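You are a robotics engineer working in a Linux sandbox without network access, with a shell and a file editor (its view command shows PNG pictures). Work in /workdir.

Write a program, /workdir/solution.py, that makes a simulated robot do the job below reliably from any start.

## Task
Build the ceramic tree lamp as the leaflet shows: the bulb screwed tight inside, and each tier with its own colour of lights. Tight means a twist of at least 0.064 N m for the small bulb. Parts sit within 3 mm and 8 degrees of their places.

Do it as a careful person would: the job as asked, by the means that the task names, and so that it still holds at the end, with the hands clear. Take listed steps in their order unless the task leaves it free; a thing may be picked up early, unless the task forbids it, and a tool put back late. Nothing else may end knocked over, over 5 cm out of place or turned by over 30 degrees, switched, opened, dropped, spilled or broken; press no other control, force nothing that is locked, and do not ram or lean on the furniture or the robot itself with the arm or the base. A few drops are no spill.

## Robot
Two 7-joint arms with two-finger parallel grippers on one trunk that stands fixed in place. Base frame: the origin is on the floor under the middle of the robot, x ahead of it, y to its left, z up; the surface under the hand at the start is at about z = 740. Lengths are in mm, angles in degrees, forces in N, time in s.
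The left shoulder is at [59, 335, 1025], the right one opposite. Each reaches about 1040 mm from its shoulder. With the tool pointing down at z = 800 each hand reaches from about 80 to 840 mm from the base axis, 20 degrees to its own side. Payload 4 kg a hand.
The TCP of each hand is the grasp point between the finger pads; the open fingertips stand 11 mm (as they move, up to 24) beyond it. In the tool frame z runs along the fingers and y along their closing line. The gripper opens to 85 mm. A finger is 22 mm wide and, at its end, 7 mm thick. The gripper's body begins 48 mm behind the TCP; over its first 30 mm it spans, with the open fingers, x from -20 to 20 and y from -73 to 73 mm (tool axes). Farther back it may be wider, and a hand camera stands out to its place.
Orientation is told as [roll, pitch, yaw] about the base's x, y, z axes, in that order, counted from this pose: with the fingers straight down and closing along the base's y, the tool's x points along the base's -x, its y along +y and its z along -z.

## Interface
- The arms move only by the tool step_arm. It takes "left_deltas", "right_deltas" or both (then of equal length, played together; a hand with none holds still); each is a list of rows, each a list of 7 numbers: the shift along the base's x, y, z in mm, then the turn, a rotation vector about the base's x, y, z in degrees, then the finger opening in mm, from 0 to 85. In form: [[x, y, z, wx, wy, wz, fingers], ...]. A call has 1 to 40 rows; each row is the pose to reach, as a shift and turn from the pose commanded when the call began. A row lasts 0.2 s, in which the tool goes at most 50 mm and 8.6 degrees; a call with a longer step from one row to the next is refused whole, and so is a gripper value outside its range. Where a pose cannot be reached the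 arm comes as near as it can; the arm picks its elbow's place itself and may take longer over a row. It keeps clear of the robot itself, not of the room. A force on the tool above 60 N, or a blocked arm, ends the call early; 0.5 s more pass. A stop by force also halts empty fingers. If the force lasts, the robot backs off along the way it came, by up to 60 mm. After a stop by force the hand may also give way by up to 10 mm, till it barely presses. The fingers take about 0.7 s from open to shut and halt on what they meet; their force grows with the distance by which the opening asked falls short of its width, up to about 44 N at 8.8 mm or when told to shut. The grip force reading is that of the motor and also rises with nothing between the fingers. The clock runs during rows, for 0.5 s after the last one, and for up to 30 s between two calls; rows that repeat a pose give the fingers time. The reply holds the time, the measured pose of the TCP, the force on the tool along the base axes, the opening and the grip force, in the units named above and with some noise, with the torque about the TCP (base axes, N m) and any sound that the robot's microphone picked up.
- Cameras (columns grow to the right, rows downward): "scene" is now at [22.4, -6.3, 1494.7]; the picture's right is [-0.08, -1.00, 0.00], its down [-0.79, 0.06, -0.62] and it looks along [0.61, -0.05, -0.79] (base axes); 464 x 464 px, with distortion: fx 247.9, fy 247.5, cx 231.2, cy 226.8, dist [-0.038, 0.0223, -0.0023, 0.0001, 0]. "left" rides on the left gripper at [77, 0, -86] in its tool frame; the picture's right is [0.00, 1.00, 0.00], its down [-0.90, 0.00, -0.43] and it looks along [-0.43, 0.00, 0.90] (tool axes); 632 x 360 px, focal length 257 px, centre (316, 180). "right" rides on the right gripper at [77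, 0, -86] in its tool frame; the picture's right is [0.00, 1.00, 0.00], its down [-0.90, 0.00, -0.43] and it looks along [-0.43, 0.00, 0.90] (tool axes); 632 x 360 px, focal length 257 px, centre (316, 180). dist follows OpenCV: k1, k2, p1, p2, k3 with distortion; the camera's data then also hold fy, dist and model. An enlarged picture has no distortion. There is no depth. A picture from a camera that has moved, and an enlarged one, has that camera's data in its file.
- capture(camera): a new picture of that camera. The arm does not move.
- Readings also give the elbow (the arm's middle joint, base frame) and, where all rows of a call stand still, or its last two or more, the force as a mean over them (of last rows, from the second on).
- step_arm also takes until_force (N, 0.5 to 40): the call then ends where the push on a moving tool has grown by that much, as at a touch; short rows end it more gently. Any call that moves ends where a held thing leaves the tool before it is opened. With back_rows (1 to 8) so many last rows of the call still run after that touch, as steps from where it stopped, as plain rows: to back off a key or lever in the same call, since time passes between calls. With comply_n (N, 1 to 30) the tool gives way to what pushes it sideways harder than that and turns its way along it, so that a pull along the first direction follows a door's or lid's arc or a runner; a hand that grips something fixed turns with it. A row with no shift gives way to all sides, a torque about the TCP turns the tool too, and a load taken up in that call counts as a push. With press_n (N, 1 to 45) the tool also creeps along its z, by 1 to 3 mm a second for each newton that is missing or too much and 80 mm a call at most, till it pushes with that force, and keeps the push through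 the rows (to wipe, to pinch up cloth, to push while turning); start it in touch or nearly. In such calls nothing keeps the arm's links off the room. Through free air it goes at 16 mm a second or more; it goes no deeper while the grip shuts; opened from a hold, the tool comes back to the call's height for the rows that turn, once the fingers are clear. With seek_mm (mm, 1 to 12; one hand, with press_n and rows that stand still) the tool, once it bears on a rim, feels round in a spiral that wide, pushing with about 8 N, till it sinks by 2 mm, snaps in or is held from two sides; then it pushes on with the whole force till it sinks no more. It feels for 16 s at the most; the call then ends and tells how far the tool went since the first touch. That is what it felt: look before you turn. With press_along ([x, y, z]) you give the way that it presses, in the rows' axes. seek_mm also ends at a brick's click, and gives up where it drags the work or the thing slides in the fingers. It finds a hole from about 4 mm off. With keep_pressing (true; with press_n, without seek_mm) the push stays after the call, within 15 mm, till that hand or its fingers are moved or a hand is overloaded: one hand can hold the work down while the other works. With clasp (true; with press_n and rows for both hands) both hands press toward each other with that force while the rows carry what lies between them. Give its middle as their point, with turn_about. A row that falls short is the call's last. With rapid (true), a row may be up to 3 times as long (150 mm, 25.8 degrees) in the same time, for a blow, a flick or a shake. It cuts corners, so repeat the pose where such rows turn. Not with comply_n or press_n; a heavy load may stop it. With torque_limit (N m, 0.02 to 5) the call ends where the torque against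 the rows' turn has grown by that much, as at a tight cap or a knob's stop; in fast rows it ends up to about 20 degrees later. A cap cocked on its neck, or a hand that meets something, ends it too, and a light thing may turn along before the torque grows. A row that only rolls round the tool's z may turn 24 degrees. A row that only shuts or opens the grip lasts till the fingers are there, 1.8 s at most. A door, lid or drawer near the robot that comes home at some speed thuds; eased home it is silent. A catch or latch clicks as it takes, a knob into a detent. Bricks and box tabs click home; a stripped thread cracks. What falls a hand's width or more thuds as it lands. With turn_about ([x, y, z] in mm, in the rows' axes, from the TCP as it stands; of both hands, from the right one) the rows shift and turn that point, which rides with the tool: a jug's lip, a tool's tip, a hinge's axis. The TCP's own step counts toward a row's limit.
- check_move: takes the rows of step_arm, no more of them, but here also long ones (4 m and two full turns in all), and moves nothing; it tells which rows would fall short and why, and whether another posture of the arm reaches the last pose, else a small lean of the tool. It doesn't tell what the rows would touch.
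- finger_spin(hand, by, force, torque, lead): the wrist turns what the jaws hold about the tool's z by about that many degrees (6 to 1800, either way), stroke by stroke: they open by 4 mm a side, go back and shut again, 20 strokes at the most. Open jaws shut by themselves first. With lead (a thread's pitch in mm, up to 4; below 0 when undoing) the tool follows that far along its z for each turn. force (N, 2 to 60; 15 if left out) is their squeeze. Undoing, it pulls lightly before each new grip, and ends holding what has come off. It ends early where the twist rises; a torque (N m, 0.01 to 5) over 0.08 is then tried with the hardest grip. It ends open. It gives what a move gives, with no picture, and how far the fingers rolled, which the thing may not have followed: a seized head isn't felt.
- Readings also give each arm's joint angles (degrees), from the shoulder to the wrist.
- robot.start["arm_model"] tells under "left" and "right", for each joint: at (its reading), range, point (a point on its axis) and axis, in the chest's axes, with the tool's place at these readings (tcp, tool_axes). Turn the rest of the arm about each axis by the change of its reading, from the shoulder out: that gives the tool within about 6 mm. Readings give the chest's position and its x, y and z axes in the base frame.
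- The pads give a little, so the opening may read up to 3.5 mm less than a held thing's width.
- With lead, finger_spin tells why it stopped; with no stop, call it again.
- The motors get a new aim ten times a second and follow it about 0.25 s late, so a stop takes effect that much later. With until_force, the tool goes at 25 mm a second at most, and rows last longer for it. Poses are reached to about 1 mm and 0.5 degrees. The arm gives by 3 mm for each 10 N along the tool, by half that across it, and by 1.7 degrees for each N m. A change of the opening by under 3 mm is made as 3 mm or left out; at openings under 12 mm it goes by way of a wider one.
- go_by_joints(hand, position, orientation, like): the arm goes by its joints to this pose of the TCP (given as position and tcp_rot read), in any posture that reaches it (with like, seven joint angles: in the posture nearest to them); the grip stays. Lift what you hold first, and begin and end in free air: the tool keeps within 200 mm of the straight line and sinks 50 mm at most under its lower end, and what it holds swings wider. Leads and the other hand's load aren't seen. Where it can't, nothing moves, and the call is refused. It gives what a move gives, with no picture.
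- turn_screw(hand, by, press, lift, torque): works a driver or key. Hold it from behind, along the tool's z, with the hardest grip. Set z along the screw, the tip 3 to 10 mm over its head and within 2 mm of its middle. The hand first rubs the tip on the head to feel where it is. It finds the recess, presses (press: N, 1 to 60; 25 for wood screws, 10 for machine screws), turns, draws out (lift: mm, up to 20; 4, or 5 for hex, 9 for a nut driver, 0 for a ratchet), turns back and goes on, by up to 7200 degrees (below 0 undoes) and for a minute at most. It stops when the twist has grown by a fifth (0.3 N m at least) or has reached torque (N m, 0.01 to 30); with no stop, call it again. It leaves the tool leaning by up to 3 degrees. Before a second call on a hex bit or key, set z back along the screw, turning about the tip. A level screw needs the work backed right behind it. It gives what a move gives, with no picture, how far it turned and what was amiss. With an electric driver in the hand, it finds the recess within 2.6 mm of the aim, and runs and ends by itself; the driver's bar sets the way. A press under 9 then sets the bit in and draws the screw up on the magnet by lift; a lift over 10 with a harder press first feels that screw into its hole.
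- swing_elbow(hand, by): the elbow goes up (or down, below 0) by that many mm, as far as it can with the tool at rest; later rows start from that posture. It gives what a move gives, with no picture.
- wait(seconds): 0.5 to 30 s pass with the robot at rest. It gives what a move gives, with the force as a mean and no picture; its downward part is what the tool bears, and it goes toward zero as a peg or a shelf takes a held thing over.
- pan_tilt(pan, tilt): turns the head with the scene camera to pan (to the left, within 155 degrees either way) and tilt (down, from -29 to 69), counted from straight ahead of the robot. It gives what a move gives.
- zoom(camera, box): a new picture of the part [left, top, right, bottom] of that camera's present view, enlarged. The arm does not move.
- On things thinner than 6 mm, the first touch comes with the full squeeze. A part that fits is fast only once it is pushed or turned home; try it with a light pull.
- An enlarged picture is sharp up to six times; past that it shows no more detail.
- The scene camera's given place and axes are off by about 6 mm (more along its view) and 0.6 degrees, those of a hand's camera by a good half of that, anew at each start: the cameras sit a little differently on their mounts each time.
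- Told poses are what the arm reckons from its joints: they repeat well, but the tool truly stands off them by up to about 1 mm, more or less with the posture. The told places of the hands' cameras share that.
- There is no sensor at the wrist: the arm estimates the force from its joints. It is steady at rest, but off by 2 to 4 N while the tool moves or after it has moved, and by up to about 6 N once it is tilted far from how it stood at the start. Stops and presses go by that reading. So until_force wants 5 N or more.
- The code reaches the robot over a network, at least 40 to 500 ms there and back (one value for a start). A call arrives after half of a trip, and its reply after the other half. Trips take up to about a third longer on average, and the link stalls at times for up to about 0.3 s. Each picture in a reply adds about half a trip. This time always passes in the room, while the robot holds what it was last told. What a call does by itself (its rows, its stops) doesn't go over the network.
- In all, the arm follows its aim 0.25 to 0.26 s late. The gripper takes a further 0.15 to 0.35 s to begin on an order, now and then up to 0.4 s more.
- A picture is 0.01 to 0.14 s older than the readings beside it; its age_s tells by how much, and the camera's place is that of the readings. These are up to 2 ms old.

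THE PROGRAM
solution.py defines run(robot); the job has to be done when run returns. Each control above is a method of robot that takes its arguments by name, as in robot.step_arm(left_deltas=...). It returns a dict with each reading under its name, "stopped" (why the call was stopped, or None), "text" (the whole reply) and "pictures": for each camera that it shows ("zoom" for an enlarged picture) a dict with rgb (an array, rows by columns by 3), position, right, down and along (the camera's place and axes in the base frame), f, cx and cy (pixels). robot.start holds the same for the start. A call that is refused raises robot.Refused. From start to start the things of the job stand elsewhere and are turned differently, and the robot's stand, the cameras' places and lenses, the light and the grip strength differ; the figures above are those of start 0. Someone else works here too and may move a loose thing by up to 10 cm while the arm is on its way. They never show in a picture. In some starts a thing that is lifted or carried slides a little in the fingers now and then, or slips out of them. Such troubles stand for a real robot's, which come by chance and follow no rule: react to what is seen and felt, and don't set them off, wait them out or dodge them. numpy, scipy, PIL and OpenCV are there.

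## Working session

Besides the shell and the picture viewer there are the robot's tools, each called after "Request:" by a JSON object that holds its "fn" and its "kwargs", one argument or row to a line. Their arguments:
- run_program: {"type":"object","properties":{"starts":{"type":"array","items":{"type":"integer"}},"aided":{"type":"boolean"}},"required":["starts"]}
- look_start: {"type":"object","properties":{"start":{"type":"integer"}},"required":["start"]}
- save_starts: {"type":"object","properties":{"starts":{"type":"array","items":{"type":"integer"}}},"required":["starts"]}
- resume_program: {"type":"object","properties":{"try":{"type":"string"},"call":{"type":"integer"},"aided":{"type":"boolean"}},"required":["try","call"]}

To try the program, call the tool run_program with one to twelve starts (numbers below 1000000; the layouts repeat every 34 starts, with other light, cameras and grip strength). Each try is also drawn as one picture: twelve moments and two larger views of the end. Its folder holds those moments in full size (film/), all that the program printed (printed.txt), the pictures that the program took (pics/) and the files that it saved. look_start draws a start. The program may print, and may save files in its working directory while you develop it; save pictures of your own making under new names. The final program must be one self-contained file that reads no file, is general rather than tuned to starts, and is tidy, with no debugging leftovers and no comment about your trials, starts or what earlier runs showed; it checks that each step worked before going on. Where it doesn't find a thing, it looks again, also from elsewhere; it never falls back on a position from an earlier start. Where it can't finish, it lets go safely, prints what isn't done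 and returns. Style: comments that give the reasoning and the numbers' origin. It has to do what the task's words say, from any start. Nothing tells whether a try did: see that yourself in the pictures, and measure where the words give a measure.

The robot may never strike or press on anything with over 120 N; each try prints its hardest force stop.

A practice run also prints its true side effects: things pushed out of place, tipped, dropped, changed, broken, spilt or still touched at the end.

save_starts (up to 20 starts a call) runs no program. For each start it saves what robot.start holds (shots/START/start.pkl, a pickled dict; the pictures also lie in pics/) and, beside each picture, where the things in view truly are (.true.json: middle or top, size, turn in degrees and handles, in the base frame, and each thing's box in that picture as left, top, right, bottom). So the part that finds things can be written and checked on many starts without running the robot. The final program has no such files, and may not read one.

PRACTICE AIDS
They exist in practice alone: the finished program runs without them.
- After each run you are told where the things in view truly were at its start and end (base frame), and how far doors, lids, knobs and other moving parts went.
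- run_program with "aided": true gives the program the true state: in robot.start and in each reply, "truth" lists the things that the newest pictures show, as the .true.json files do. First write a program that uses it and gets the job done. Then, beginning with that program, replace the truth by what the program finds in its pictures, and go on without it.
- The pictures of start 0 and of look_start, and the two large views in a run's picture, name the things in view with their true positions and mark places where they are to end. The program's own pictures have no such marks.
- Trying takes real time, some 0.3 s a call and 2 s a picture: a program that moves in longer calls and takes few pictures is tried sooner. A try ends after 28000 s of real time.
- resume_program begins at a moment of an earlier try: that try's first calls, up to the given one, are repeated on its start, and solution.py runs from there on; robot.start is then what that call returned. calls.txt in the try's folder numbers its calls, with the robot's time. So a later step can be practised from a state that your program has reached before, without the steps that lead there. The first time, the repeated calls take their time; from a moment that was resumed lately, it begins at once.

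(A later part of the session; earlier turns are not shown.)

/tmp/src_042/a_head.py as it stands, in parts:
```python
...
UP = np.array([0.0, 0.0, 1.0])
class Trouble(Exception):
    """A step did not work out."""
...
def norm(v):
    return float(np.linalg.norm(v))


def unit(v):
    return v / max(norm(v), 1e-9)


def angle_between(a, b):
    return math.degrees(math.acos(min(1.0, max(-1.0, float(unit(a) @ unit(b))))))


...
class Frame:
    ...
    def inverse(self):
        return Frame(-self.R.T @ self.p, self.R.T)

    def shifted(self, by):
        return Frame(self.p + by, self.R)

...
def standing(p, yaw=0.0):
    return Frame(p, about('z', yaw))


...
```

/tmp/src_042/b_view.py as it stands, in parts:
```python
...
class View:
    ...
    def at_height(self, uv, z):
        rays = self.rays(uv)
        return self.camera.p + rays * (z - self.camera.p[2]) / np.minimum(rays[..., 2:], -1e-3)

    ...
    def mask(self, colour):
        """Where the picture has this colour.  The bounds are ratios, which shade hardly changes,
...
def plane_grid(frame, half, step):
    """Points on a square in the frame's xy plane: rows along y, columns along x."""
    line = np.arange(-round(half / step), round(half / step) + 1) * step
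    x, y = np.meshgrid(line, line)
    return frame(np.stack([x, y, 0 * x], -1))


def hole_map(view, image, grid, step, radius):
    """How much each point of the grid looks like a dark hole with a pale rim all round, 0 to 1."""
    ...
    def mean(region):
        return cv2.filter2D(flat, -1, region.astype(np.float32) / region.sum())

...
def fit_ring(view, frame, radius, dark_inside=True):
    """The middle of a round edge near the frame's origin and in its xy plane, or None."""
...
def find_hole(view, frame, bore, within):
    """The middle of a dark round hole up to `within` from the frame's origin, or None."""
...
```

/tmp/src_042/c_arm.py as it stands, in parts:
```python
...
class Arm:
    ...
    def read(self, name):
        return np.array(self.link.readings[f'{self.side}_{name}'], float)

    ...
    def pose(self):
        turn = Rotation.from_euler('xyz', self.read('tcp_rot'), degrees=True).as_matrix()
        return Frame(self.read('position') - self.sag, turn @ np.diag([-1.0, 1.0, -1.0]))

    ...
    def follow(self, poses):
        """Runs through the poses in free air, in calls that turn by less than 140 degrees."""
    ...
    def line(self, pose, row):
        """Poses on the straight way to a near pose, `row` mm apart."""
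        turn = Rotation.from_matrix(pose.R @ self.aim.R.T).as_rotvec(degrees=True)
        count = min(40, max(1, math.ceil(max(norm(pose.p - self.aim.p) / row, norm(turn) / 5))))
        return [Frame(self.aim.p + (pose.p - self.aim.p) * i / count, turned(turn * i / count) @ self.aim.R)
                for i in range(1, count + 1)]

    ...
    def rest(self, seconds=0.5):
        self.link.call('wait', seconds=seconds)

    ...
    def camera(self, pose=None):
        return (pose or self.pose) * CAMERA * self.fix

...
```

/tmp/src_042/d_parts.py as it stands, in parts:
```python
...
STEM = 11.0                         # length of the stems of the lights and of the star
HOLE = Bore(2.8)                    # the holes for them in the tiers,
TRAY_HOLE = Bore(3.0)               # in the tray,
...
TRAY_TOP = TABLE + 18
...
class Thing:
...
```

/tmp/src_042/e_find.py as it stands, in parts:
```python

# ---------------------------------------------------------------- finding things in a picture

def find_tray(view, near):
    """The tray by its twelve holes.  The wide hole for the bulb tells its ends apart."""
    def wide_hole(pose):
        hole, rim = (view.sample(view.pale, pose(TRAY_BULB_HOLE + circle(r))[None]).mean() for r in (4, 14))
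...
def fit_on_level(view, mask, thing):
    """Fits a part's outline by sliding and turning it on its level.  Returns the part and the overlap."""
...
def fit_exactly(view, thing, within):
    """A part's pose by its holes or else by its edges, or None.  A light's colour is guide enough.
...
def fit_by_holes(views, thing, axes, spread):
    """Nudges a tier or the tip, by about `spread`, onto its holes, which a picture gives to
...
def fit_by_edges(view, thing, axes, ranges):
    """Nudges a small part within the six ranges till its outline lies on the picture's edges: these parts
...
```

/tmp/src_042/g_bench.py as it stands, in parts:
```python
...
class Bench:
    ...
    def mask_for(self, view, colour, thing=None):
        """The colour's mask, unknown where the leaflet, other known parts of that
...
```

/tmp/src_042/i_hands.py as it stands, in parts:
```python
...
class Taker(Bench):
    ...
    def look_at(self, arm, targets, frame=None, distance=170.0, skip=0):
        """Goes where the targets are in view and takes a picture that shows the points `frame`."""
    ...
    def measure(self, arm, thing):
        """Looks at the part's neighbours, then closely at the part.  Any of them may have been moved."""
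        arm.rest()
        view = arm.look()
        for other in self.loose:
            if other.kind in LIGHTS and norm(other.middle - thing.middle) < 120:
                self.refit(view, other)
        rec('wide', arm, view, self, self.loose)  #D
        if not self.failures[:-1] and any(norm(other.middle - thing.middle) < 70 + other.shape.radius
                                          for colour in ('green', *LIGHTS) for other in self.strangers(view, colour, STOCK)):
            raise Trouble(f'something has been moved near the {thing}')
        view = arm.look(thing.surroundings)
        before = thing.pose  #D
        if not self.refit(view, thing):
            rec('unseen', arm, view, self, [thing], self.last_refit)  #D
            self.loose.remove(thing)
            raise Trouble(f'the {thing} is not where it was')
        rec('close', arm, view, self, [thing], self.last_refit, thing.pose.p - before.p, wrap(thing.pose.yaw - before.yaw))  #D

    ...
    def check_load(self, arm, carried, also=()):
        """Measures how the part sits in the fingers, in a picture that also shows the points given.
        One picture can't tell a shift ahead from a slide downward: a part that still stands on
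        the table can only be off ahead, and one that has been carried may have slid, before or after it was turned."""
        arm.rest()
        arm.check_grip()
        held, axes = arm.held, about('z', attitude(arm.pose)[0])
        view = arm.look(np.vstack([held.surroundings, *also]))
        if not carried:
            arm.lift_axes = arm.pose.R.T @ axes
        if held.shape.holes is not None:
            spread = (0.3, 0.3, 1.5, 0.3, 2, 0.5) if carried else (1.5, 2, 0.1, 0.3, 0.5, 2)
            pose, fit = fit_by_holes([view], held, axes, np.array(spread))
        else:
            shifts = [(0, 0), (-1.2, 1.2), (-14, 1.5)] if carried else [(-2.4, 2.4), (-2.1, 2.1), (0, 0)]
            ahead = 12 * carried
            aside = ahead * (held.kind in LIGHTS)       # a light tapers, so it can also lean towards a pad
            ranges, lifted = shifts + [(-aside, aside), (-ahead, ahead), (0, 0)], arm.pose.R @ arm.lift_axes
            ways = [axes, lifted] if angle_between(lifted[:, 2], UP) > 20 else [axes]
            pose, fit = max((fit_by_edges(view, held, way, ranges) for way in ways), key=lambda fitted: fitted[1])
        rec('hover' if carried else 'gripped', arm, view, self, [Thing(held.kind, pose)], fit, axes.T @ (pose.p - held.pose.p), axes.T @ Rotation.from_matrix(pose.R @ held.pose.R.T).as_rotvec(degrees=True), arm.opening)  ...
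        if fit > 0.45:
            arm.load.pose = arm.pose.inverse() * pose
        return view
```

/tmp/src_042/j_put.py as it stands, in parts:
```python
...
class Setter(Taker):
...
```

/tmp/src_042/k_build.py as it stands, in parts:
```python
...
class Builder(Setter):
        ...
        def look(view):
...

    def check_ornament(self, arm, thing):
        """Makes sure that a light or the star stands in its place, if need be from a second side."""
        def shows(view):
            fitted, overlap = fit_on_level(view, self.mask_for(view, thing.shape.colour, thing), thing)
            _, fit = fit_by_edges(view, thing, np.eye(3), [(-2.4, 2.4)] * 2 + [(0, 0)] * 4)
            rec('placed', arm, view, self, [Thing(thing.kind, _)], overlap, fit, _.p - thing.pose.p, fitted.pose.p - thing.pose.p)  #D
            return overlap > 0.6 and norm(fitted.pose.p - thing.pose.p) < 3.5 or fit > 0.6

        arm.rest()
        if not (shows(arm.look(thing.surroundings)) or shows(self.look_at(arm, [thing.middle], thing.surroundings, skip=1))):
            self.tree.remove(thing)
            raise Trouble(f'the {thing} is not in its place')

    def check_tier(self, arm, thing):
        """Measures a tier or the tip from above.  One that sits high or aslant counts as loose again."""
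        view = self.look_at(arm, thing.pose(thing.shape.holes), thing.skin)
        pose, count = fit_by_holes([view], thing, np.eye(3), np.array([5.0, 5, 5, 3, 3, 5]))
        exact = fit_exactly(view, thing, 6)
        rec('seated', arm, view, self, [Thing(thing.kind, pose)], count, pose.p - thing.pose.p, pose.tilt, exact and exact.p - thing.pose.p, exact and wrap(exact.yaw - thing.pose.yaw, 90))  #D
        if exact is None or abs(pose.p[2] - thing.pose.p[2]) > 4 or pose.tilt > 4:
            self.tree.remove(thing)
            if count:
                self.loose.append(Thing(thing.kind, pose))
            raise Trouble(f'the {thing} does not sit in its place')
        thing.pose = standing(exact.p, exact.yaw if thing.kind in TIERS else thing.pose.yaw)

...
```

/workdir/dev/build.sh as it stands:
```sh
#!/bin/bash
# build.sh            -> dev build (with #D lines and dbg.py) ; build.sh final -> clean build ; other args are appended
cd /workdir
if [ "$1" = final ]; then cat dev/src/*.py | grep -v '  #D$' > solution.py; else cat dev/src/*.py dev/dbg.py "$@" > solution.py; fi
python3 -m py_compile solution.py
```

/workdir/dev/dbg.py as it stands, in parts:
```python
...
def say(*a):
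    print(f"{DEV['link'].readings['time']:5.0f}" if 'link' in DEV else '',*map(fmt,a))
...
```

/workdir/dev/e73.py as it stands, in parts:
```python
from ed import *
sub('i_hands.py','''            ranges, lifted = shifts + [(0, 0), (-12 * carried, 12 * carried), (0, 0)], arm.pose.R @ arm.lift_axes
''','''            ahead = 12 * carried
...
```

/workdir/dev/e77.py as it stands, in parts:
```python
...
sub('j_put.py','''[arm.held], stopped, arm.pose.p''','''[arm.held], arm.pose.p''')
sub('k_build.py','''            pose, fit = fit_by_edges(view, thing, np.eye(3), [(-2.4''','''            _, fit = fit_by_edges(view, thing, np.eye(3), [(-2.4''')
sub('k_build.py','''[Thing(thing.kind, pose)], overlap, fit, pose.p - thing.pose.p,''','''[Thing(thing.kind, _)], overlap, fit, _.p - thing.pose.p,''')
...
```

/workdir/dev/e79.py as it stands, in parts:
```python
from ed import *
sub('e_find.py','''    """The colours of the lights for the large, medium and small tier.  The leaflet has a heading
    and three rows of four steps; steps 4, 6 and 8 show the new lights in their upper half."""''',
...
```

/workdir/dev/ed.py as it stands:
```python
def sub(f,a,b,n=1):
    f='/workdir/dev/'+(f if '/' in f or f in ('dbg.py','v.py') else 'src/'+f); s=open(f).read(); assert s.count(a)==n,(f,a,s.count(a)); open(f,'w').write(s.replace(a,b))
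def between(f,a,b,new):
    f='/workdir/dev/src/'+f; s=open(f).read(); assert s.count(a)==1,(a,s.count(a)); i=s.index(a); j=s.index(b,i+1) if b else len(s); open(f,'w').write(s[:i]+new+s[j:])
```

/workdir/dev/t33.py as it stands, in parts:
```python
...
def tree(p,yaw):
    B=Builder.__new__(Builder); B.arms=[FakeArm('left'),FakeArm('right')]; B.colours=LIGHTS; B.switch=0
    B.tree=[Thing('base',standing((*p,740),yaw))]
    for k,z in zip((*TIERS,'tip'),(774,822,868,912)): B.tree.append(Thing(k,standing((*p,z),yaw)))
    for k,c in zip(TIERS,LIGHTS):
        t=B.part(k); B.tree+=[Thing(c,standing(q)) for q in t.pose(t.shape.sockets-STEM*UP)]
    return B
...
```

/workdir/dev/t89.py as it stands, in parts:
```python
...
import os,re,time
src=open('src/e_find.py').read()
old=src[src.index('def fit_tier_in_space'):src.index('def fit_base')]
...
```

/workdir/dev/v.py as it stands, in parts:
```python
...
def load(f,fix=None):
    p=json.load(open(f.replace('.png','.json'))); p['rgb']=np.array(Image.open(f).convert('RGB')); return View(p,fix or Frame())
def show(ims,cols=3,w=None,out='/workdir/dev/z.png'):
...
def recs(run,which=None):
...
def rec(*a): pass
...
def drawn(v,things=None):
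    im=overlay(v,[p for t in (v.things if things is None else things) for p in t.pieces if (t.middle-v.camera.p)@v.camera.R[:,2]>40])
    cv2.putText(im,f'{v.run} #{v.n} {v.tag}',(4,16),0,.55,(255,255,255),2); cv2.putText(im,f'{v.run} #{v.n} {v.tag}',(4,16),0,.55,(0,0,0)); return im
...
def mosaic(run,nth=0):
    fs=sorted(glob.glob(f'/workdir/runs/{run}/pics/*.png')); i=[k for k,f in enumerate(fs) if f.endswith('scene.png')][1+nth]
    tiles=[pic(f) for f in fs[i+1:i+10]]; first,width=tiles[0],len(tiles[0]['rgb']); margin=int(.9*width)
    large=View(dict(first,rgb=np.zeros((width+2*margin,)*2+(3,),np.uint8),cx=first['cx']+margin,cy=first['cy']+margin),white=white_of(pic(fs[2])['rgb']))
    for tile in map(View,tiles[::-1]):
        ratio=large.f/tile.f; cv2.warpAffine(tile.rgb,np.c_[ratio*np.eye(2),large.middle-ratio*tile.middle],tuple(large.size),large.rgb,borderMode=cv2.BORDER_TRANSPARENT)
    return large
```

```bash
cd /workdir/dev; cat > e80.py <<'EOF'
from ed import *
s=open('src/e_find.py').read()
open('src/e_find.py','w').write(s+'''

def on_the_rim(view, thing):
    """A light or the star that has missed its hole stands a stem's length higher, but may look as if it were in.
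    Returns that pose if the hole shows beside it or the outline, then 7 % larger, fits plainly better; else None."""
    sight = view.camera.p - thing.middle
    high = Thing(thing.kind, thing.pose.shifted(sight * STEM / sight[2]))
    (_, low_fit), (pose, fit) = (fit_by_edges(view, part, np.eye(3), NEARBY) for part in (thing, high))
    empty = find_hole(view, standing(thing.pose(STEM * UP)), TRAY_HOLE, 18) is not None
    return pose if fit > 0.5 and (empty or fit > low_fit + 0.08) else None
''')
sub('e_find.py','''# ---------------------------------------------------------------- finding things in a picture
''','''# ---------------------------------------------------------------- finding things in a picture

NEARBY = [(-2.4, 2.4)] * 2 + [(0, 0)] * 4           # ranges for fitting a part that stands about where it is thought to

''')
sub('i_hands.py','''else [(-2.4, 2.4), (-2.1, 2.1), (0, 0)]''','''else [(-9, 9), (-2.1, 2.1), (0, 0)]''')
sub('i_hands.py','''            raise Trouble(f'the {thing} is not where it was')
        rec('close\'''','''            raise Trouble(f'the {thing} is not where it was')
        if not thing.lying and abs(thing.pose.p[2] + STEM - TRAY_TOP) < 1:
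            thing.pose = on_the_rim(view, thing) or thing.pose
        rec('close\'''')
between('k_build.py','    def check_ornament(','    def check_tier(','''    def check_ornament(self, arm, thing):
        """Makes sure that a light or the star stands in its place, if need be from
        a second side.  One that stands on the rim of its hole counts as loose again."""
        def shows(view):
            fitted, overlap = fit_on_level(view, self.mask_for(view, thing.shape.colour, thing), thing)
            _, fit = fit_by_edges(view, thing, np.eye(3), NEARBY)
            rims.append(on_the_rim(view, fitted))
            rec('placed', arm, view, self, [Thing(thing.kind, rims[-1] or _)], overlap, fit, _.p - thing.pose.p, fitted.pose.p - thing.pose.p, bool(rims[-1]))  #D
            return not rims[-1] and (overlap > 0.6 and norm(fitted.pose.p - thing.pose.p) < 3.5 or fit > 0.6)

        rims = []
        arm.rest()
        if not (shows(arm.look(thing.surroundings)) or shows(self.look_at(arm, [thing.middle], thing.surroundings, skip=1))):
            self.tree.remove(thing)
            if any(rims):
                self.loose.append(Thing(thing.kind, rims[0] or rims[1]))
            raise Trouble(f'the {thing} is not in its place')

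''')
EOF
cat ed.py; python3 e80.py; sed -n 1,12p src/e_find.py; grep -n -B2 -A3 "def check_tier" src/k_build.py; cat > t99.py <<'EOF'
from v import *
import os
k=int(sys.argv[1]); n=0
runs=[os.path.basename(d) for d in sorted(glob.glob('/workdir/runs/03[0-8]_start*')+glob.glob('/workdir/runs/043_start*')) if os.path.exists(d+'/recs.pkl')][k::2]
for run in runs:
    for v in recs(run,['placed','close']):
        t=v.things[0]
        if v.tag=='close':
            if t.lying or abs(t.pose.p[2]-747)>1: continue
        else:
            t=v.B.tree[-1]; t,_=fit_on_level(v,v.B.mask_for(v,t.shape.colour,t),t)
        n+=1; p=on_the_rim(v,t)
        if p: print(run,v.n,v.tag,t.kind,p.p,flush=True)
print(n)
if k==0:
    ref=[v for v in recs('043_start456',[109])][0]
    v=load('/workdir/runs/042_start456/pics/431_zoom.png'); v.camera=v.camera*ref.told.inverse()*ref.camera; v.white=ref.white
    t=Thing('yellow',standing((717.3,-89.5,831.3))); f,o=fit_on_level(v,v.mask('yellow'),t); print(on_the_rim(v,f).p)
EOF
export OMP_NUM_THREADS=1 OPENBLAS_NUM_THREADS=1; time (python3 t99.py 0 & python3 t99.py 1; wait)
```

```text
def sub(f,a,b,n=1):
    f='/workdir/dev/'+(f if '/' in f or f in ('dbg.py','v.py') else 'src/'+f); s=open(f).read(); assert s.count(a)==n,(f,a,s.count(a)); open(f,'w').write(s.replace(a,b))
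def between(f,a,b,new):
    f='/workdir/dev/src/'+f; s=open(f).read(); assert s.count(a)==1,(a,s.count(a)); i=s.index(a); j=s.index(b,i+1) if b else len(s); open(f,'w').write(s[:i]+new+s[j:])

# ---------------------------------------------------------------- finding things in a picture

NEARBY = [(-2.4, 2.4)] * 2 + [(0, 0)] * 4           # ranges for fitting a part that stands about where it is thought to


def find_tray(view, near):
    """The tray by its twelve holes.  The wide hole for the bulb tells its ends apart."""
    def wide_hole(pose):
        hole, rim = (view.sample(view.pale, pose(TRAY_BULB_HOLE + circle(r))[None]).mean() for r in (4, 14))
        return 3 * max(0.0, 1 - hole / max(rim, 1))

222-            raise Trouble(f'the {thing} is not in its place')
223-
224:    def check_tier(self, arm, thing):
225-        """Measures a tier or the tip from above.  One that sits high or aslant counts as loose again."""
226-        view = self.look_at(arm, thing.pose(thing.shape.holes), thing.skin)
227-        pose, count = fit_by_holes([view], thing, np.eye(3), np.array([5.0, 5, 5, 3, 3, 5]))
031_start387 23 placed red [ 611.08 -172.51  794.  ]
031_start389 95 placed blue [683.57 -94.06 889.3 ]
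035_start396 51 placed yellow [478.16 220.08 842.3 ]
043_start456 79 close yellow [517.87  15.37 758.  ]
043_start456 81 close yellow [517.82  15.34 758.  ]
370
355
[720.54 -91.25 842.3 ]
real	0m29.457s
user	0m43.561s
sys	0m3.068s
```

```bash
cd /workdir/dev; python3 - <<'EOF'
from v import *
ims=[]
for run,n in (('031_start387',23),('031_start389',95),('035_start396',51)):
    v=next(recs(run,[n])); t=v.B.tree[-1]; t,_=fit_on_level(v,v.B.mask_for(v,t.shape.colour,t),t); p=on_the_rim(v,t)
    h=find_hole(v, standing(t.pose(STEM * UP)), TRAY_HOLE, 18)
    print(run,v.info,h,[fit_by_edges(v,x,np.eye(3),NEARBY)[1] for x in (t,Thing(t.kind,p))]); ims.append(drawn(v,[Thing(t.kind,p)]))
show(ims,3,600)
EOF
```

```text
031_start387 (0.00 0.54 [2.6 -1.2 0.0] [3.5 -2.0 0.0]) [ 605.13 -169.12  794.  ] [0.5496002786313577, 0.5653300259686294]
031_start389 (0.00 0.53 [1.8 0.4 0.0] [3.3 2.0 0.0]) [679.73 -96.39 889.3 ] [0.534067875924158, 0.5448956226812046]
035_start396 (0.94 0.62 [-1.2 -0.2 0.0] [-1.4 0.6 0.0]) [472.82 201.46 842.3 ] [0.6222895734181373, 0.5986046347518021]
```

View /workdir/dev/z.png

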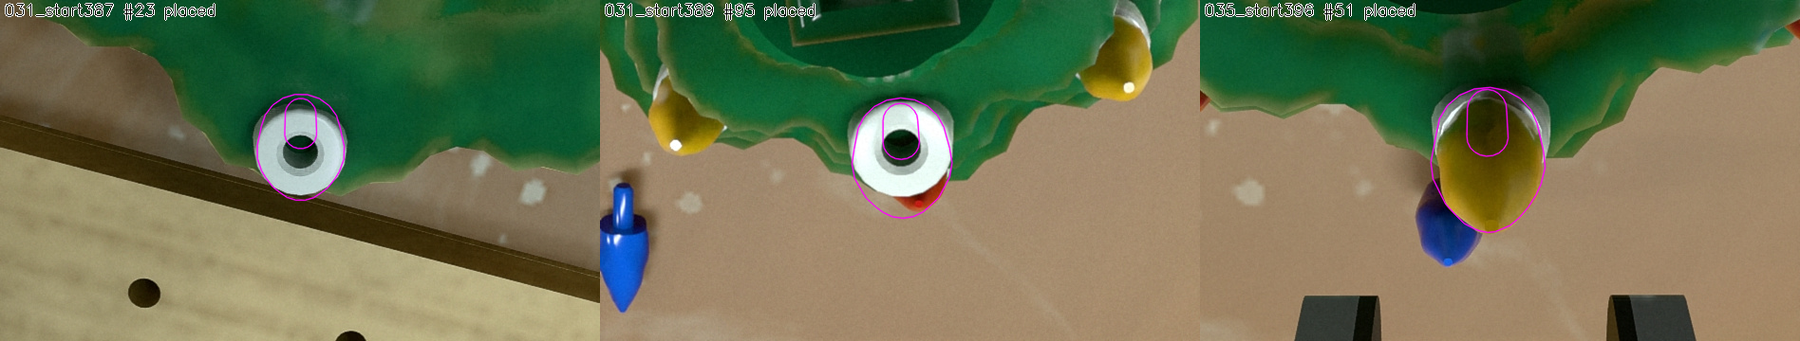

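```bash
cd /workdir/dev; cat > e81.py <<'EOF'
from ed import *
between('k_build.py','        def shows(view):\n            fitted, overlap = fit_on_level(view, self.mask_for(view, thing.shape.colour, thing), thing)','        rims = []','''        def shows(view):
            fitted, overlap = fit_on_level(view, self.mask_for(view, thing.shape.colour, thing), thing)
            _, fit = fit_by_edges(view, thing, np.eye(3), NEARBY)
            covered = find_hole(view, standing(thing.pose(STEM * UP)), HOLE, 4) is None     # an empty socket has like edges
            rims.append(overlap > 0.6 and on_the_rim(view, fitted))
            rec('placed', arm, view, self, [Thing(thing.kind, rims[-1] or _)], overlap, fit, _.p - thing.pose.p, fitted.pose.p - thing.pose.p, bool(rims[-1]), covered)  #D
            return not rims[-1] and (overlap > 0.6 and norm(fitted.pose.p - thing.pose.p) < 3.5 or fit > 0.6 and covered)

''')
EOF
python3 e81.py; sed -n 205,226p src/k_build.py | cut -c1-140; grep -n "== step" ../runs/043_start456/log.txt | sed -n 10,16p; cat res.sh; ./build.sh
```

```text
    def check_ornament(self, arm, thing):
        """Makes sure that a light or the star stands in its place, if need be from
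        a second side.  One that stands on the rim of its hole counts as loose again."""
        def shows(view):
            fitted, overlap = fit_on_level(view, self.mask_for(view, thing.shape.colour, thing), thing)
            _, fit = fit_by_edges(view, thing, np.eye(3), NEARBY)
            covered = find_hole(view, standing(thing.pose(STEM * UP)), HOLE, 4) is None     # an empty socket has like edges
            rims.append(overlap > 0.6 and on_the_rim(view, fitted))
            rec('placed', arm, view, self, [Thing(thing.kind, rims[-1] or _)], overlap, fit, _.p - thing.pose.p, fitted.pose.p - thing.pose.
            return not rims[-1] and (overlap > 0.6 and norm(fitted.pose.p - thing.pose.p) < 3.5 or fit > 0.6 and covered)

        rims = []
        arm.rest()
        if not (shows(arm.look(thing.surroundings)) or shows(self.look_at(arm, [thing.middle], thing.surroundings, skip=1))):
            self.tree.remove(thing)
            if any(rims):
                self.loose.append(Thing(thing.kind, rims[0] or rims[1]))
            raise Trouble(f'the {thing} is not in its place')

    def check_tier(self, arm, thing):
        """Measures a tier or the tip from above.  One that sits high or aslant counts as loose again."""
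81:  582 == step red after call 229
91:  632 == step medium after call 255
101:  680 == step yellow after call 279
111:  720 == step yellow after call 302
121:  757 == step yellow after call 325
131:  796 == step yellow after call 349
146:  869 == step yellow after call 377
#!/bin/bash
# res.sh RUN CALL [extra.py] : dev build that resumes from a checkpoint
cd /workdir; echo "RESUME='$(base64 -w0 runs/$1/cp/$2.pkl)'; RESUME_CALL=$2" > dev/_res.py; dev/build.sh dev/_res.py $3
```

```bash
cd /workdir/dev; cat stop1.py; ./res.sh 043_start456 349 dev/stop1.py
```

```text
_sl = Builder.steps_left
Builder.steps_left = lambda s: [] if s.tight and s.measured else _sl(s)
Builder.inspect = lambda s: None
```

Request:
{"fn": "resume_program", "kwargs": {
  "try": "043_start456",
  "call": 349
}}

```text
start 456: the program ran to its end; ended at 797 s after 0 calls; force stops 0; side effects: none; picture: runs/044_start456/film.png
truly, at the start (base frame, mm): lamp base middle [667.0, -80.0, 763.0], turned -133.0 degrees; large tree tier middle [812.0, 34.0, 770.0], turned -132.0 degrees; red twist light middle [421.0, -3.0, 758.0], turned 26.0 degrees; red twist light middle [672.0, 216.0, 758.0], turned -176.0 degrees; red twist light middle [464.0, 37.0, 758.0], turned -62.0 degrees; red twist light middle [643.0, -222.0, 758.0], turned 60.0 degrees; medium tree tier middle [548.0, -180.0, 769.0], turned -129.0 degrees; yellow twist light middle [862.0, 141.0, 758.0], turned -65.0 degrees; yellow twist light middle [372.0, -128.0, 758.0], turned 39.0 degrees; yellow twist light middle [521.0, 88.0, 758.0], turned 26.0 degrees; yellow twist light middle [559.0, 127.0, 758.0], turned -91.0 degrees; small tree tier middle [403.0, -270.0, 768.0], turned 14.0 degrees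; blue twist light middle [374.0, -66.0, 758.0], turned -119.0 degrees; blue twist light middle [348.0, -166.0, 758.0], turned 158.0 degrees; blue twist light middle [595.0, -302.0, 758.0], turned 33.0 degrees; blue twist light middle [492.0, -71.0, 765.0], turned -135.0 degrees
truly, at the end (base frame, mm): lamp base middle [666.0, -79.0, 763.0], turned -135.0 degrees; large tree tier middle [666.0, -80.0, 804.0], turned -135.0 degrees; red twist light middle [617.0, -30.0, 801.0], turned 11.0 degrees; red twist light middle [716.0, -30.0, 801.0], turned 3.0 degrees; red twist light middle [617.0, -129.0, 801.0], turned -47.0 degrees; red twist light middle [716.0, -129.0, 801.0], turned 15.0 degrees; medium tree tier middle [666.0, -80.0, 851.0], turned -136.0 degrees; yellow twist light middle [862.0, 141.0, 758.0], turned -65.0 degrees; yellow twist light middle [614.0, -80.0, 849.0], turned 13.0 degrees; yellow twist light middle [667.0, -28.0, 849.0], turned -49.0 degrees; yellow twist light middle [666.0, -132.0, 849.0], turned -164.0 degrees; small tree tier middle [403.0, -270.0, 768.0], turned 14.0 degrees; blue twist light middle [374.0, -66.0, 758.0], turned -119.0 degrees; blue twist light middle [595.0, -302.0, 758.0], turned 33.0 degrees; blue twist light middle [492.0, -71.0, 765.0], turned -135.0 degrees; tree tip middle [741.0, 187.0, 761.0], turned 144.0 degrees
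```

```bash
cd /workdir/dev; cat > stop2.py <<'EOF'
_sl = Builder.steps_left
Builder.steps_left = lambda s: [] if _sl(s)[:1] == ['small'] else _sl(s)
Builder.inspect = lambda s: None
EOF
./res.sh 043_start456 349 dev/stop2.py
```

```text
(no output)
```

Request:
{"fn": "resume_program", "kwargs": {
  "try": "043_start456",
  "call": 349
}}

```text
start 456: the program ran to its end; ended at 896 s after 47 calls; force stops 0; side effects: none; picture: runs/045_start456/film.png
truly, at the start (base frame, mm): lamp base middle [667.0, -80.0, 763.0], turned -133.0 degrees; large tree tier middle [812.0, 34.0, 770.0], turned -132.0 degrees; red twist light middle [421.0, -3.0, 758.0], turned 26.0 degrees; red twist light middle [672.0, 216.0, 758.0], turned -176.0 degrees; red twist light middle [464.0, 37.0, 758.0], turned -62.0 degrees; red twist light middle [643.0, -222.0, 758.0], turned 60.0 degrees; medium tree tier middle [548.0, -180.0, 769.0], turned -129.0 degrees; yellow twist light middle [862.0, 141.0, 758.0], turned -65.0 degrees; yellow twist light middle [372.0, -128.0, 758.0], turned 39.0 degrees; yellow twist light middle [521.0, 88.0, 758.0], turned 26.0 degrees; yellow twist light middle [559.0, 127.0, 758.0], turned -91.0 degrees; small tree tier middle [403.0, -270.0, 768.0], turned 14.0 degrees; blue twist light middle [374.0, -66.0, 758.0], turned -119.0 degrees; blue twist light middle [348.0, -166.0, 758.0], turned 158.0 degrees; blue twist light middle [595.0, -302.0, 758.0], turned 33.0 degrees; blue twist light middle [492.0, -71.0, 765.0], turned -135.0 degrees
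truly, at the end (base frame, mm): lamp base middle [666.0, -79.0, 763.0], turned -135.0 degrees; large tree tier middle [666.0, -80.0, 804.0], turned -135.0 degrees; red twist light middle [716.0, -30.0, 801.0], turned 3.0 degrees; red twist light middle [716.0, -129.0, 801.0], turned 15.0 degrees; medium tree tier middle [666.0, -80.0, 851.0], turned -137.0 degrees; yellow twist light middle [718.0, -81.0, 849.0], turned -110.0 degrees; yellow twist light middle [614.0, -78.0, 849.0], turned 12.0 degrees; yellow twist light middle [668.0, -28.0, 849.0], turned -51.0 degrees; yellow twist light middle [664.0, -131.0, 849.0], turned -166.0 degrees; small tree tier middle [403.0, -270.0, 768.0], turned 14.0 degrees; blue twist light middle [374.0, -66.0, 758.0], turned -119.0 degrees; blue twist light middle [348.0, -166.0, 758.0], turned 158.0 degrees; blue twist light middle [595.0, -302.0, 758.0], turned 33.0 degrees; blue twist light middle [492.0, -71.0, 765.0], turned -135.0 degrees; tree tip middle [741.0, 187.0, 761.0], turned 144.0 degrees; star middle [438.0, -95.0, 774.0], turned -135.0 degrees
```

```bash
cd /workdir/dev; cut -c1-150 ../runs/045_start456/log.txt; cat > rim.py <<'EOF'
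_sh = Setter.stir_home
def _miss(s, arm, goal):
    Setter.stir_home = _sh
    place = (goal * arm.load.pose.inverse()).shifted((STEM + 0.7) * UP + 5 * unit((goal.p - s.tree[0].pose.p) * (1, 1, 0)))
    arm.follow(arm.line(place, 2)); say('SET ON THE RIM')
Setter.stir_home = _miss
EOF
cat stop2.py >> rim.py; ./res.sh 043_start456 377 dev/rim.py
```

```text
  796 == step yellow after call 349
  796 stopover; direct None
  796 take yellow light left 4.87 [194.9 -24.0 -0.0] [854.0 137.2 778.4] 12.40 16.00
  818   #0 wide
  818   #1 close (0.55 False) [7.3 3.8 0.0] 0.00
  827   #2 gripped 0.72 [7.1 0.1 0.0] [0.0 0.0 0.0] 12.80
  829 put yellow light [522.1 19.0 747.0] [194.9 -24.2 0.0]
  835   #3 hover 0.84 [-0.0 -0.1 0.6] [0.0 0.0 0.0] 12.80
  835   #4 mouth [1.6 0.7 0.0]
  844   feel [0.0 0.0 0.0] 0.00 -3.75 [-0.6 1.0 -1.2] 12.80
  847 take yellow light right 2.39 [44.8 4.0 -0.0] [522.6 18.5 788.6] 12.40 16.00
  865   #5 wide
  865   #6 close (0.86 False) [-0.2 -0.3 0.0] 0.00
  873   #7 gripped 0.62 [-0.7 0.0 0.0] [0.0 0.0 0.0] 12.40
  875 put yellow light [718.0 -79.4 831.3] [359.8 4.1 -0.2]
  880   #8 hover 0.70 [0.0 0.4 0.1] [0.0 0.0 0.0] 12.40
  880   #9 mouth [-0.2 -1.8 0.0]
  890   #10 deep [-0.6 -0.8 0.8] [3.1 1.2 -1.8]
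  895   #11 placed 0.95 0.74 [-0.1 -0.8 0.0] [-0.1 -0.8 0.0] False True
The lamp is built.
  895 END real 49.75 cpu 10.85
```

Request:
{"fn": "resume_program", "kwargs": {
  "try": "043_start456",
  "call": 377
}}

```text
start 456: the program ran to its end; ended at 967 s after 66 calls; force stops 0; side effects: none; picture: runs/046_start456/film.png
truly, at the start (base frame, mm): lamp base middle [667.0, -80.0, 763.0], turned -133.0 degrees; large tree tier middle [812.0, 34.0, 770.0], turned -132.0 degrees; red twist light middle [421.0, -3.0, 758.0], turned 26.0 degrees; red twist light middle [672.0, 216.0, 758.0], turned -176.0 degrees; red twist light middle [464.0, 37.0, 758.0], turned -62.0 degrees; red twist light middle [643.0, -222.0, 758.0], turned 60.0 degrees; medium tree tier middle [548.0, -180.0, 769.0], turned -129.0 degrees; yellow twist light middle [862.0, 141.0, 758.0], turned -65.0 degrees; yellow twist light middle [372.0, -128.0, 758.0], turned 39.0 degrees; yellow twist light middle [521.0, 88.0, 758.0], turned 26.0 degrees; yellow twist light middle [559.0, 127.0, 758.0], turned -91.0 degrees; small tree tier middle [403.0, -270.0, 768.0], turned 14.0 degrees; blue twist light middle [374.0, -66.0, 758.0], turned -119.0 degrees; blue twist light middle [348.0, -166.0, 758.0], turned 158.0 degrees; blue twist light middle [595.0, -302.0, 758.0], turned 33.0 degrees; blue twist light middle [492.0, -71.0, 765.0], turned -135.0 degrees
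truly, at the end (base frame, mm): lamp base middle [666.0, -79.0, 763.0], turned -135.0 degrees; large tree tier middle [666.0, -80.0, 804.0], turned -135.0 degrees; red twist light middle [716.0, -30.0, 801.0], turned 3.0 degrees; red twist light middle [716.0, -129.0, 801.0], turned 15.0 degrees; medium tree tier middle [666.0, -80.0, 851.0], turned -137.0 degrees; yellow twist light middle [718.0, -81.0, 849.0], turned -123.0 degrees; yellow twist light middle [614.0, -78.0, 849.0], turned 12.0 degrees; yellow twist light middle [668.0, -28.0, 849.0], turned -50.0 degrees; yellow twist light middle [664.0, -131.0, 849.0], turned -165.0 degrees; small tree tier middle [403.0, -270.0, 768.0], turned 14.0 degrees; blue twist light middle [374.0, -66.0, 758.0], turned -119.0 degrees; blue twist light middle [348.0, -166.0, 758.0], turned 158.0 degrees; blue twist light middle [595.0, -302.0, 758.0], turned 33.0 degrees; blue twist light middle [492.0, -71.0, 765.0], turned -135.0 degrees; tree tip middle [741.0, 187.0, 761.0], turned 144.0 degrees; star middle [438.0, -95.0, 774.0], turned -135.0 degrees
```

```bash
cd /workdir/dev; cut -c1-150 ../runs/046_start456/log.txt
```

```text
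  870 == step yellow after call 377
  870 take yellow light right 1.74 [14.8 4.0 -0.0] [512.2 11.0 788.6] 12.40 16.00
  875   #0 wide
  875   #1 close (0.90 False) [4.1 0.4 11.0] 0.00
Trying again: the grip on the yellow light has to be chosen anew.
  875 TROUBLE ([508.8 9.9 833.3] 28.40)
  875 == step yellow after call 381
  875 take yellow light right 1.51 [74.8 4.0 -0.0] [517.4 14.0 798.1] 12.40 16.00
  881   #2 wide
  881   #3 close (0.90 False) [0.0 -0.5 0.0] 0.00
  889   #4 gripped 0.75 [-0.2 0.8 0.0] [0.0 0.0 0.0] 12.40
  891 put yellow light [718.0 -79.4 831.3] [360.0 4.2 0.2]
  898   #5 hover 0.72 [-0.0 0.2 -0.0] [0.5 -0.0 0.0] 12.40
  898   #6 mouth [-0.4 -1.8 0.0]
  903 SET ON THE RIM
  908   #7 placed 0.87 0.48 [1.0 -1.2 0.0] [1.1 -0.6 0.0] True True
  912   #8 placed 0.91 0.19 [-0.6 -1.9 0.0] [10.6 7.6 0.0] True False
Trying again: the yellow light is not in its place.
  912 TROUBLE ([640.8 -213.2 905.6] 21.20)
  919   #9 over 8
  919 == step yellow after call 416
  933   #10 lamp ([-0.0 -0.8 0.0] [1.2 -1.5 0.0] [-1.7 -0.5 0.0] [-0.3 -2.2 0.0])
  933 nudged [-0.2 -1.2 0.0] -1.16
  933 == step yellow after call 420
  933 take yellow light right 1.49 [15.0 4.0 -0.0] [721.7 -82.1 882.4] 12.40 16.00
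  938   #11 wide
  938   #12 close (0.96 False) [0.4 -0.2 0.0] 0.00
  946   #13 gripped 0.78 [0.1 -0.0 0.0] [0.0 0.0 0.0] 12.40
  948 put yellow light [717.8 -81.7 831.3] [359.8 4.1 0.2]
  951   #14 hover 0.71 [0.2 -0.0 0.3] [0.0 -0.5 0.0] 12.40
  951   #15 mouth [-0.3 0.7 0.0]
  961   #16 deep [-0.1 -0.6 1.2] [4.5 1.9 0.7]
  966   #17 placed 0.95 0.75 [-0.6 -0.8 0.0] [-0.7 -0.8 0.0] False True
The lamp is built.
  966 END real 72.05 cpu 6.77
```

```bash
cd /workdir/dev; python3 - <<'EOF'
from v import *
import os
d='/workdir/runs/042_start451'
fs=sorted(glob.glob(d+'/pics/*.png'),key=lambda f:int(os.path.basename(f).split('_')[0]))
fs=[f for f in fs if load(f).camera.p[2]<1400][-16:]
ims=[]
for f in fs:
    v=load(f); im=cv2.resize(v.rgb,(450,256)); cv2.putText(im,os.path.basename(f)[:3],(4,18),0,.6,(255,0,255),2); ims.append(im)
show(ims,4)
EOF
```

```text
(no output)
```

View /workdir/dev/z.png

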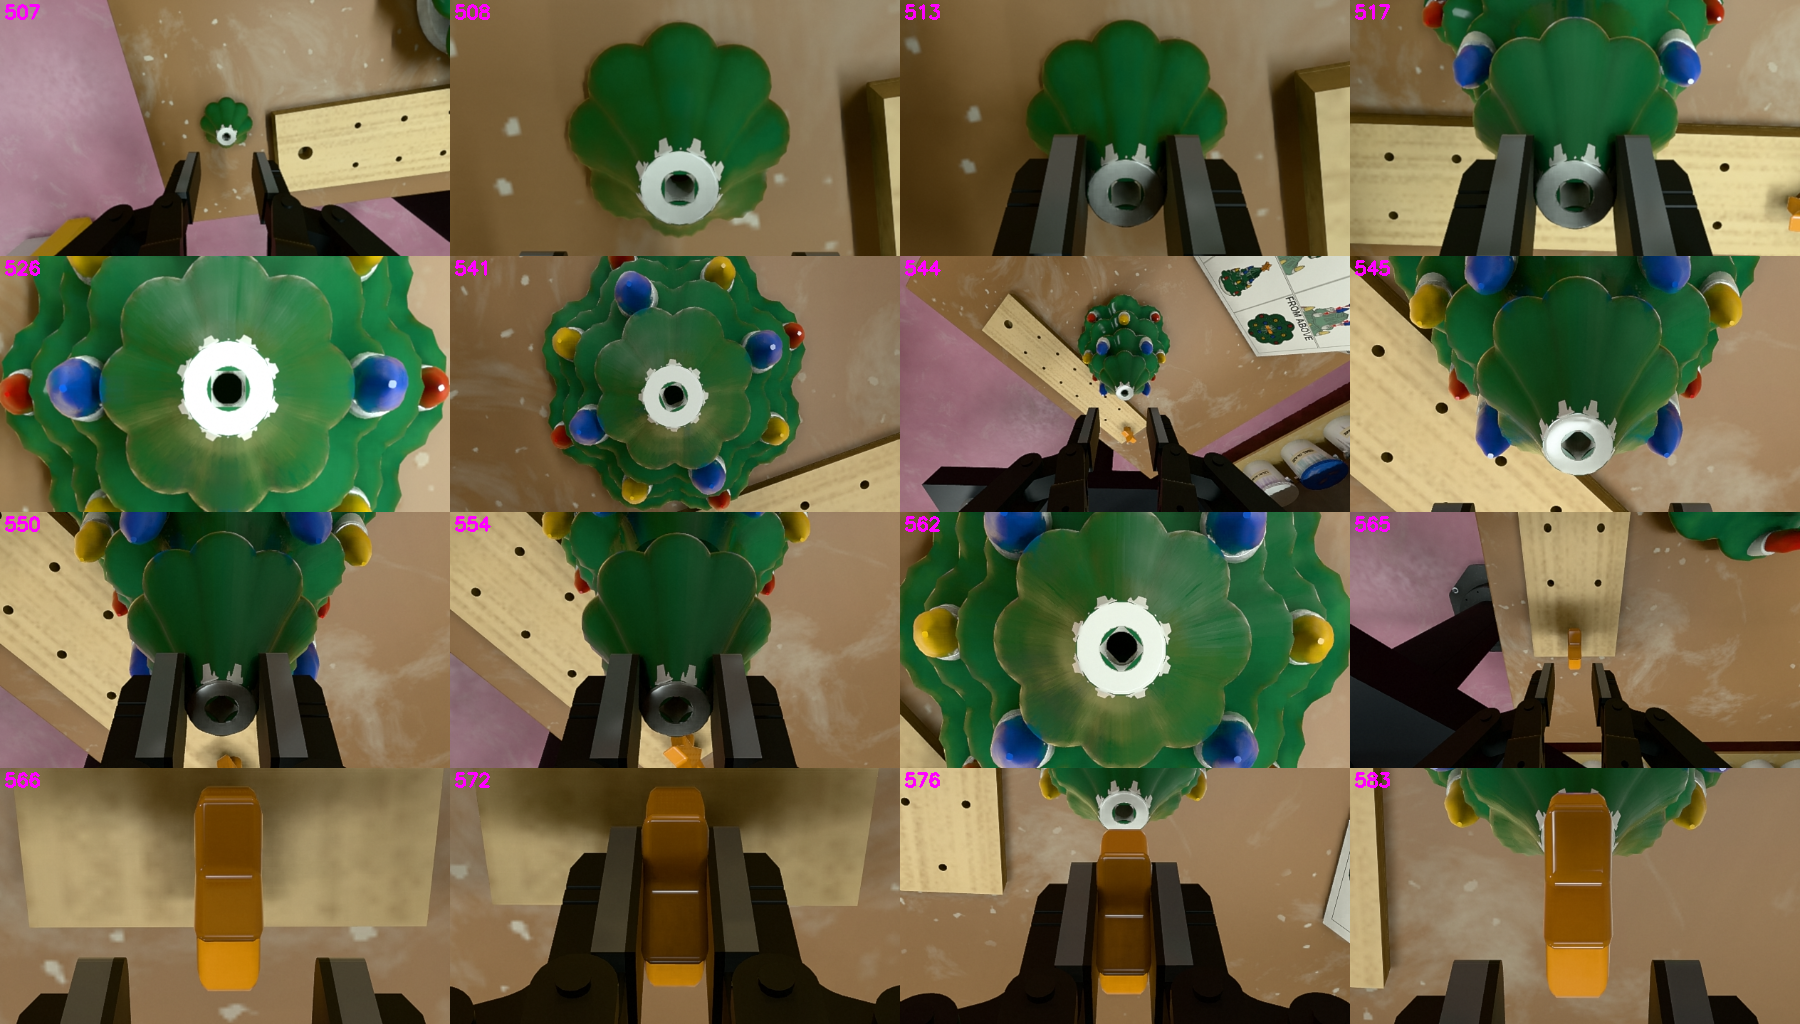

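```bash
cd /workdir/dev; python3 - <<'EOF'
from v import *
d='/workdir/runs/042_start451/pics/'
for n in (526,562):
    v=load(d+f'{n}_zoom.png'); p=v.at_height(np.array([v.size[0]*(.505 if n==526 else .493),v.size[1]*(.515 if n==526 else .53)]),954); print(p)
    for dx in (-1,0,1):
        t=Thing('tip',standing(p-42*UP+(dx,0.5*dx,0),-132))
        pose,count=fit_by_holes([v],t,np.eye(3),np.array([5.0,5,5,3,3,5])); ex=fit_exactly(v,t,6)
        print(n,count,pose.p-t.pose.p,pose.tilt,ex and ex.p-t.pose.p, fit_ring(v,standing(p),4.0),fit_ring(v,standing(p),8.2,False))
        top=standing(t.pose.p+42*UP); grid=plane_grid(top,6+8,0.8); print('  score',hole_map(v,v.pale,grid,.8,4.).max())
EOF
grep -h "seated 1\|seated 0" ../runs/03[2-8]_start*/log.txt | cut -c14-120 | sort -k3 | awk '{print}' | tail -50 | head -20
```

```text
[ 604.9  -113.47  954.  ]
526 1 [ 0.76  0.42 -0.01] 0.0276068288641039 None None None
  score 0.7051243
526 1 [-0.22 -0.06  0.  ] 0.007270632711696884 None None None
  score 0.7104907
526 1 [-1.2  -0.53  0.02] 0.04111317261153118 None None None
  score 0.705763
[ 601.64 -110.66  954.  ]
562 1 [ 0.79  0.58 -0.02] 0.03109721241418419 [0.8 0.6 0. ] [ 601.45 -110.57  954.  ] None
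  score 0.6872596
562 1 [-0.19  0.1   0.01] 0.006761785302948754 [-0.19  0.09  0.  ] [ 601.45 -110.57  954.  ] None
  score 0.6895736
562 1 [-1.16 -0.39  0.03] 0.03826920102671594 [-1.19 -0.41  0.  ] [ 601.45 -110.57  954.  ] None
  score 0.6687669
seated 1 [-0.0 -0.1 -0.0] 0.00 [-0.0 -0.1 0.0] 19.27
seated 1 [-0.0 0.1 -0.0] 0.00 [0.1 0.1 0.0] 13.93
seated 1 [-0.1 0.1 -0.0] 0.00 [-0.1 0.1 0.0] 22.41
seated 1 [-0.3 0.0 0.0] 0.01 [-0.3 0.0 0.0] 21.15
seated 1 [-0.3 0.1 -0.0] 0.01 [-0.4 0.1 0.0] 22.78
seated 1 [-0.3 0.5 0.0] 0.02 [-0.3 0.5 0.0] 13.73
seated 1 [-0.3 0.8 -0.1] 0.03 [-0.3 0.8 0.0] -2.51
seated 1 [-0.4 0.3 0.0] 0.02 [-0.4 0.3 0.0] -20.13
seated 1 [-0.4 0.7 0.0] 0.03 [-0.4 0.7 0.0] -20.05
seated 1 [-0.5 0.1 0.0] 0.02 [-0.5 0.1 0.0] 12.53
seated 1 [-0.6 0.7 0.0] 0.03 [-0.7 0.8 0.0] 15.69
seated 1 [-0.7 -0.2 -0.0] 0.02 [-0.5 -0.1 0.0] 16.33
ated 1 [-0.7 0.2 0.0] 0.02 [-0.7 0.2 0.0] -0.60
seated 1 [-0.7 0.2 0.0] 0.02 [-0.7 0.2 0.0] 17.27
seated 1 [-0.8 -1.1 0.0] 0.04 [-0.9 -1.1 0.0] 12.89
seated 1 [-0.8 1.8 0.0] 0.06 [-0.9 1.8 0.0] 20.29
seated 1 [0.0 -0.7 -0.0] 0.02 [0.0 -0.7 0.0] 15.71
seated 1 [0.1 -0.1 0.0] 0.00 [0.1 -0.1 0.0] 22.02
seated 1 [0.1 0.7 -0.0] 0.02 [0.1 0.7 0.0] 21.78
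seated 1 [0.1 0.9 0.0] 0.03 [0.1 0.9 0.0] -20.66
```

```bash
cd /workdir/dev; grep -n -B1 -A3 "^Bore" src/*.py; python3 - <<'EOF'
from v import *
import os
rows=[]
def test(v,top):
    grid=plane_grid(standing(top),14,0.8); sc=hole_map(v,v.pale,grid,.8,4.); rough=standing(grid.reshape(-1,3)[sc.argmax()])
    a,b=fit_ring(v,rough,4.0),fit_ring(v,rough,2.8)
    return angle_between(v.camera.p-top,UP),a is not None,b is not None,norm(a-b) if a is not None and b is not None else np.nan
for d in sorted(glob.glob('/workdir/runs/03[0-8]_start*')):
    if not os.path.exists(d+'/recs.pkl'): continue
    for v in recs(os.path.basename(d),['seated']):
        if v.things[0].kind=='tip':
            for k in range(4): rows.append(test(v,v.things[0].pose(42*UP)+(0.2*k,0.37*k,0)))
A=np.array(rows,float); print(len(A),np.percentile(A[:,0],[0,50,90,100]),A[:,1].mean(),A[:,2].mean(),np.maximum(A[:,1],A[:,2]).mean(),np.nanpercentile(A[:,3],[50,90,100]))
v=load('/workdir/runs/042_start451/pics/526_zoom.png')
for k in range(4): print(test(v,np.array([604.9+.2*k,-113.5+.37*k,954])))
EOF
```

```text
src/b_view.py-3-
src/b_view.py:4:Bore = collections.namedtuple('Bore', 'radius cap', defaults=(0.0,))     # a round hole; the radius of a pale cap round it
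src/b_view.py-5-UNKNOWN = 2                         # in a mask: neither the colour nor its absence can be seen here
src/b_view.py-6-
src/b_view.py-7-
148 [ 0.02  1.09 12.72 14.36] 0.9594594594594594 0.10810810810810811 0.9662162162162162 [0.55 0.61 0.63]
(0.6060909710358702, False, True, nan)
(0.49621705961177004, False, False, nan)
(0.40709442343762886, False, True, nan)
(0.35473052743145667, False, False, nan)
```

```bash
cd /workdir/dev; python3 - <<'EOF'
from v import *
import os
rows=[]
def test(v,top):
    grid=plane_grid(standing(top),14,0.8); sc=hole_map(v,v.pale,grid,.8,4.); rough=standing(grid.reshape(-1,3)[sc.argmax()])
    a=fit_ring(v,rough,4.0); b=fit_ring(v,rough,8.2,False)
    return angle_between(v.camera.p-top,UP),a is not None,b is not None,sc.max(),norm(a-rough.p) if a is not None else np.nan
for tag in ('seated','close','gripped','hover','mouth'):
  rows=[]
  for d in sorted(glob.glob('/workdir/runs/03[2-8]_start*')):
    if not os.path.exists(d+'/recs.pkl'): continue
    for v in recs(os.path.basename(d),[tag]):
        t=(v.load.kind=='star' and [t for t in v.B.tree if t.kind=='tip' and norm((t.pose.p-v.hand.p)[:2])<40]) if tag=='mouth' else [t for t in v.things if t.kind=='tip']
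        if t:
            for k in range(3): rows.append(test(v,t[0].pose(42*UP)+(0.2*k,0.37*k,0)))
  A=np.array(rows,float); print(tag,len(A),np.percentile(A[:,0],[0,50,100]),'ring %.3f any %.3f'%(A[:,1].mean(),np.maximum(A[:,1],A[:,2]).mean()),'score',np.percentile(A[:,3],[0,10,50]),'err',np.nanpercentile(A[:,4],[50,90,100]))
EOF
```

```text
seated 108 [ 0.02  1.06 14.32] ring 0.981 any 0.981 score [0.63 0.65 0.69] err [0.4  0.46 0.52]
close 114 [ 1.93 11.55 28.88] ring 0.974 any 0.991 score [0.51 0.61 0.63] err [0.4  0.42 0.48]
gripped 114 [ 3.53 20.68 38.8 ] ring 0.491 any 0.491 score [0.22 0.3  0.4 ] err [0.41 1.8  2.15]
hover 126 [ 3.47 21.37 38.94] ring 0.500 any 0.500 score [0.23 0.28 0.44] err [1.16 2.08 2.39]
mouth 108 [18.92 25.91 40.25] ring 0.352 any 0.352 score [0.27 0.44 0.53] err [0.36 0.64 0.86]
```

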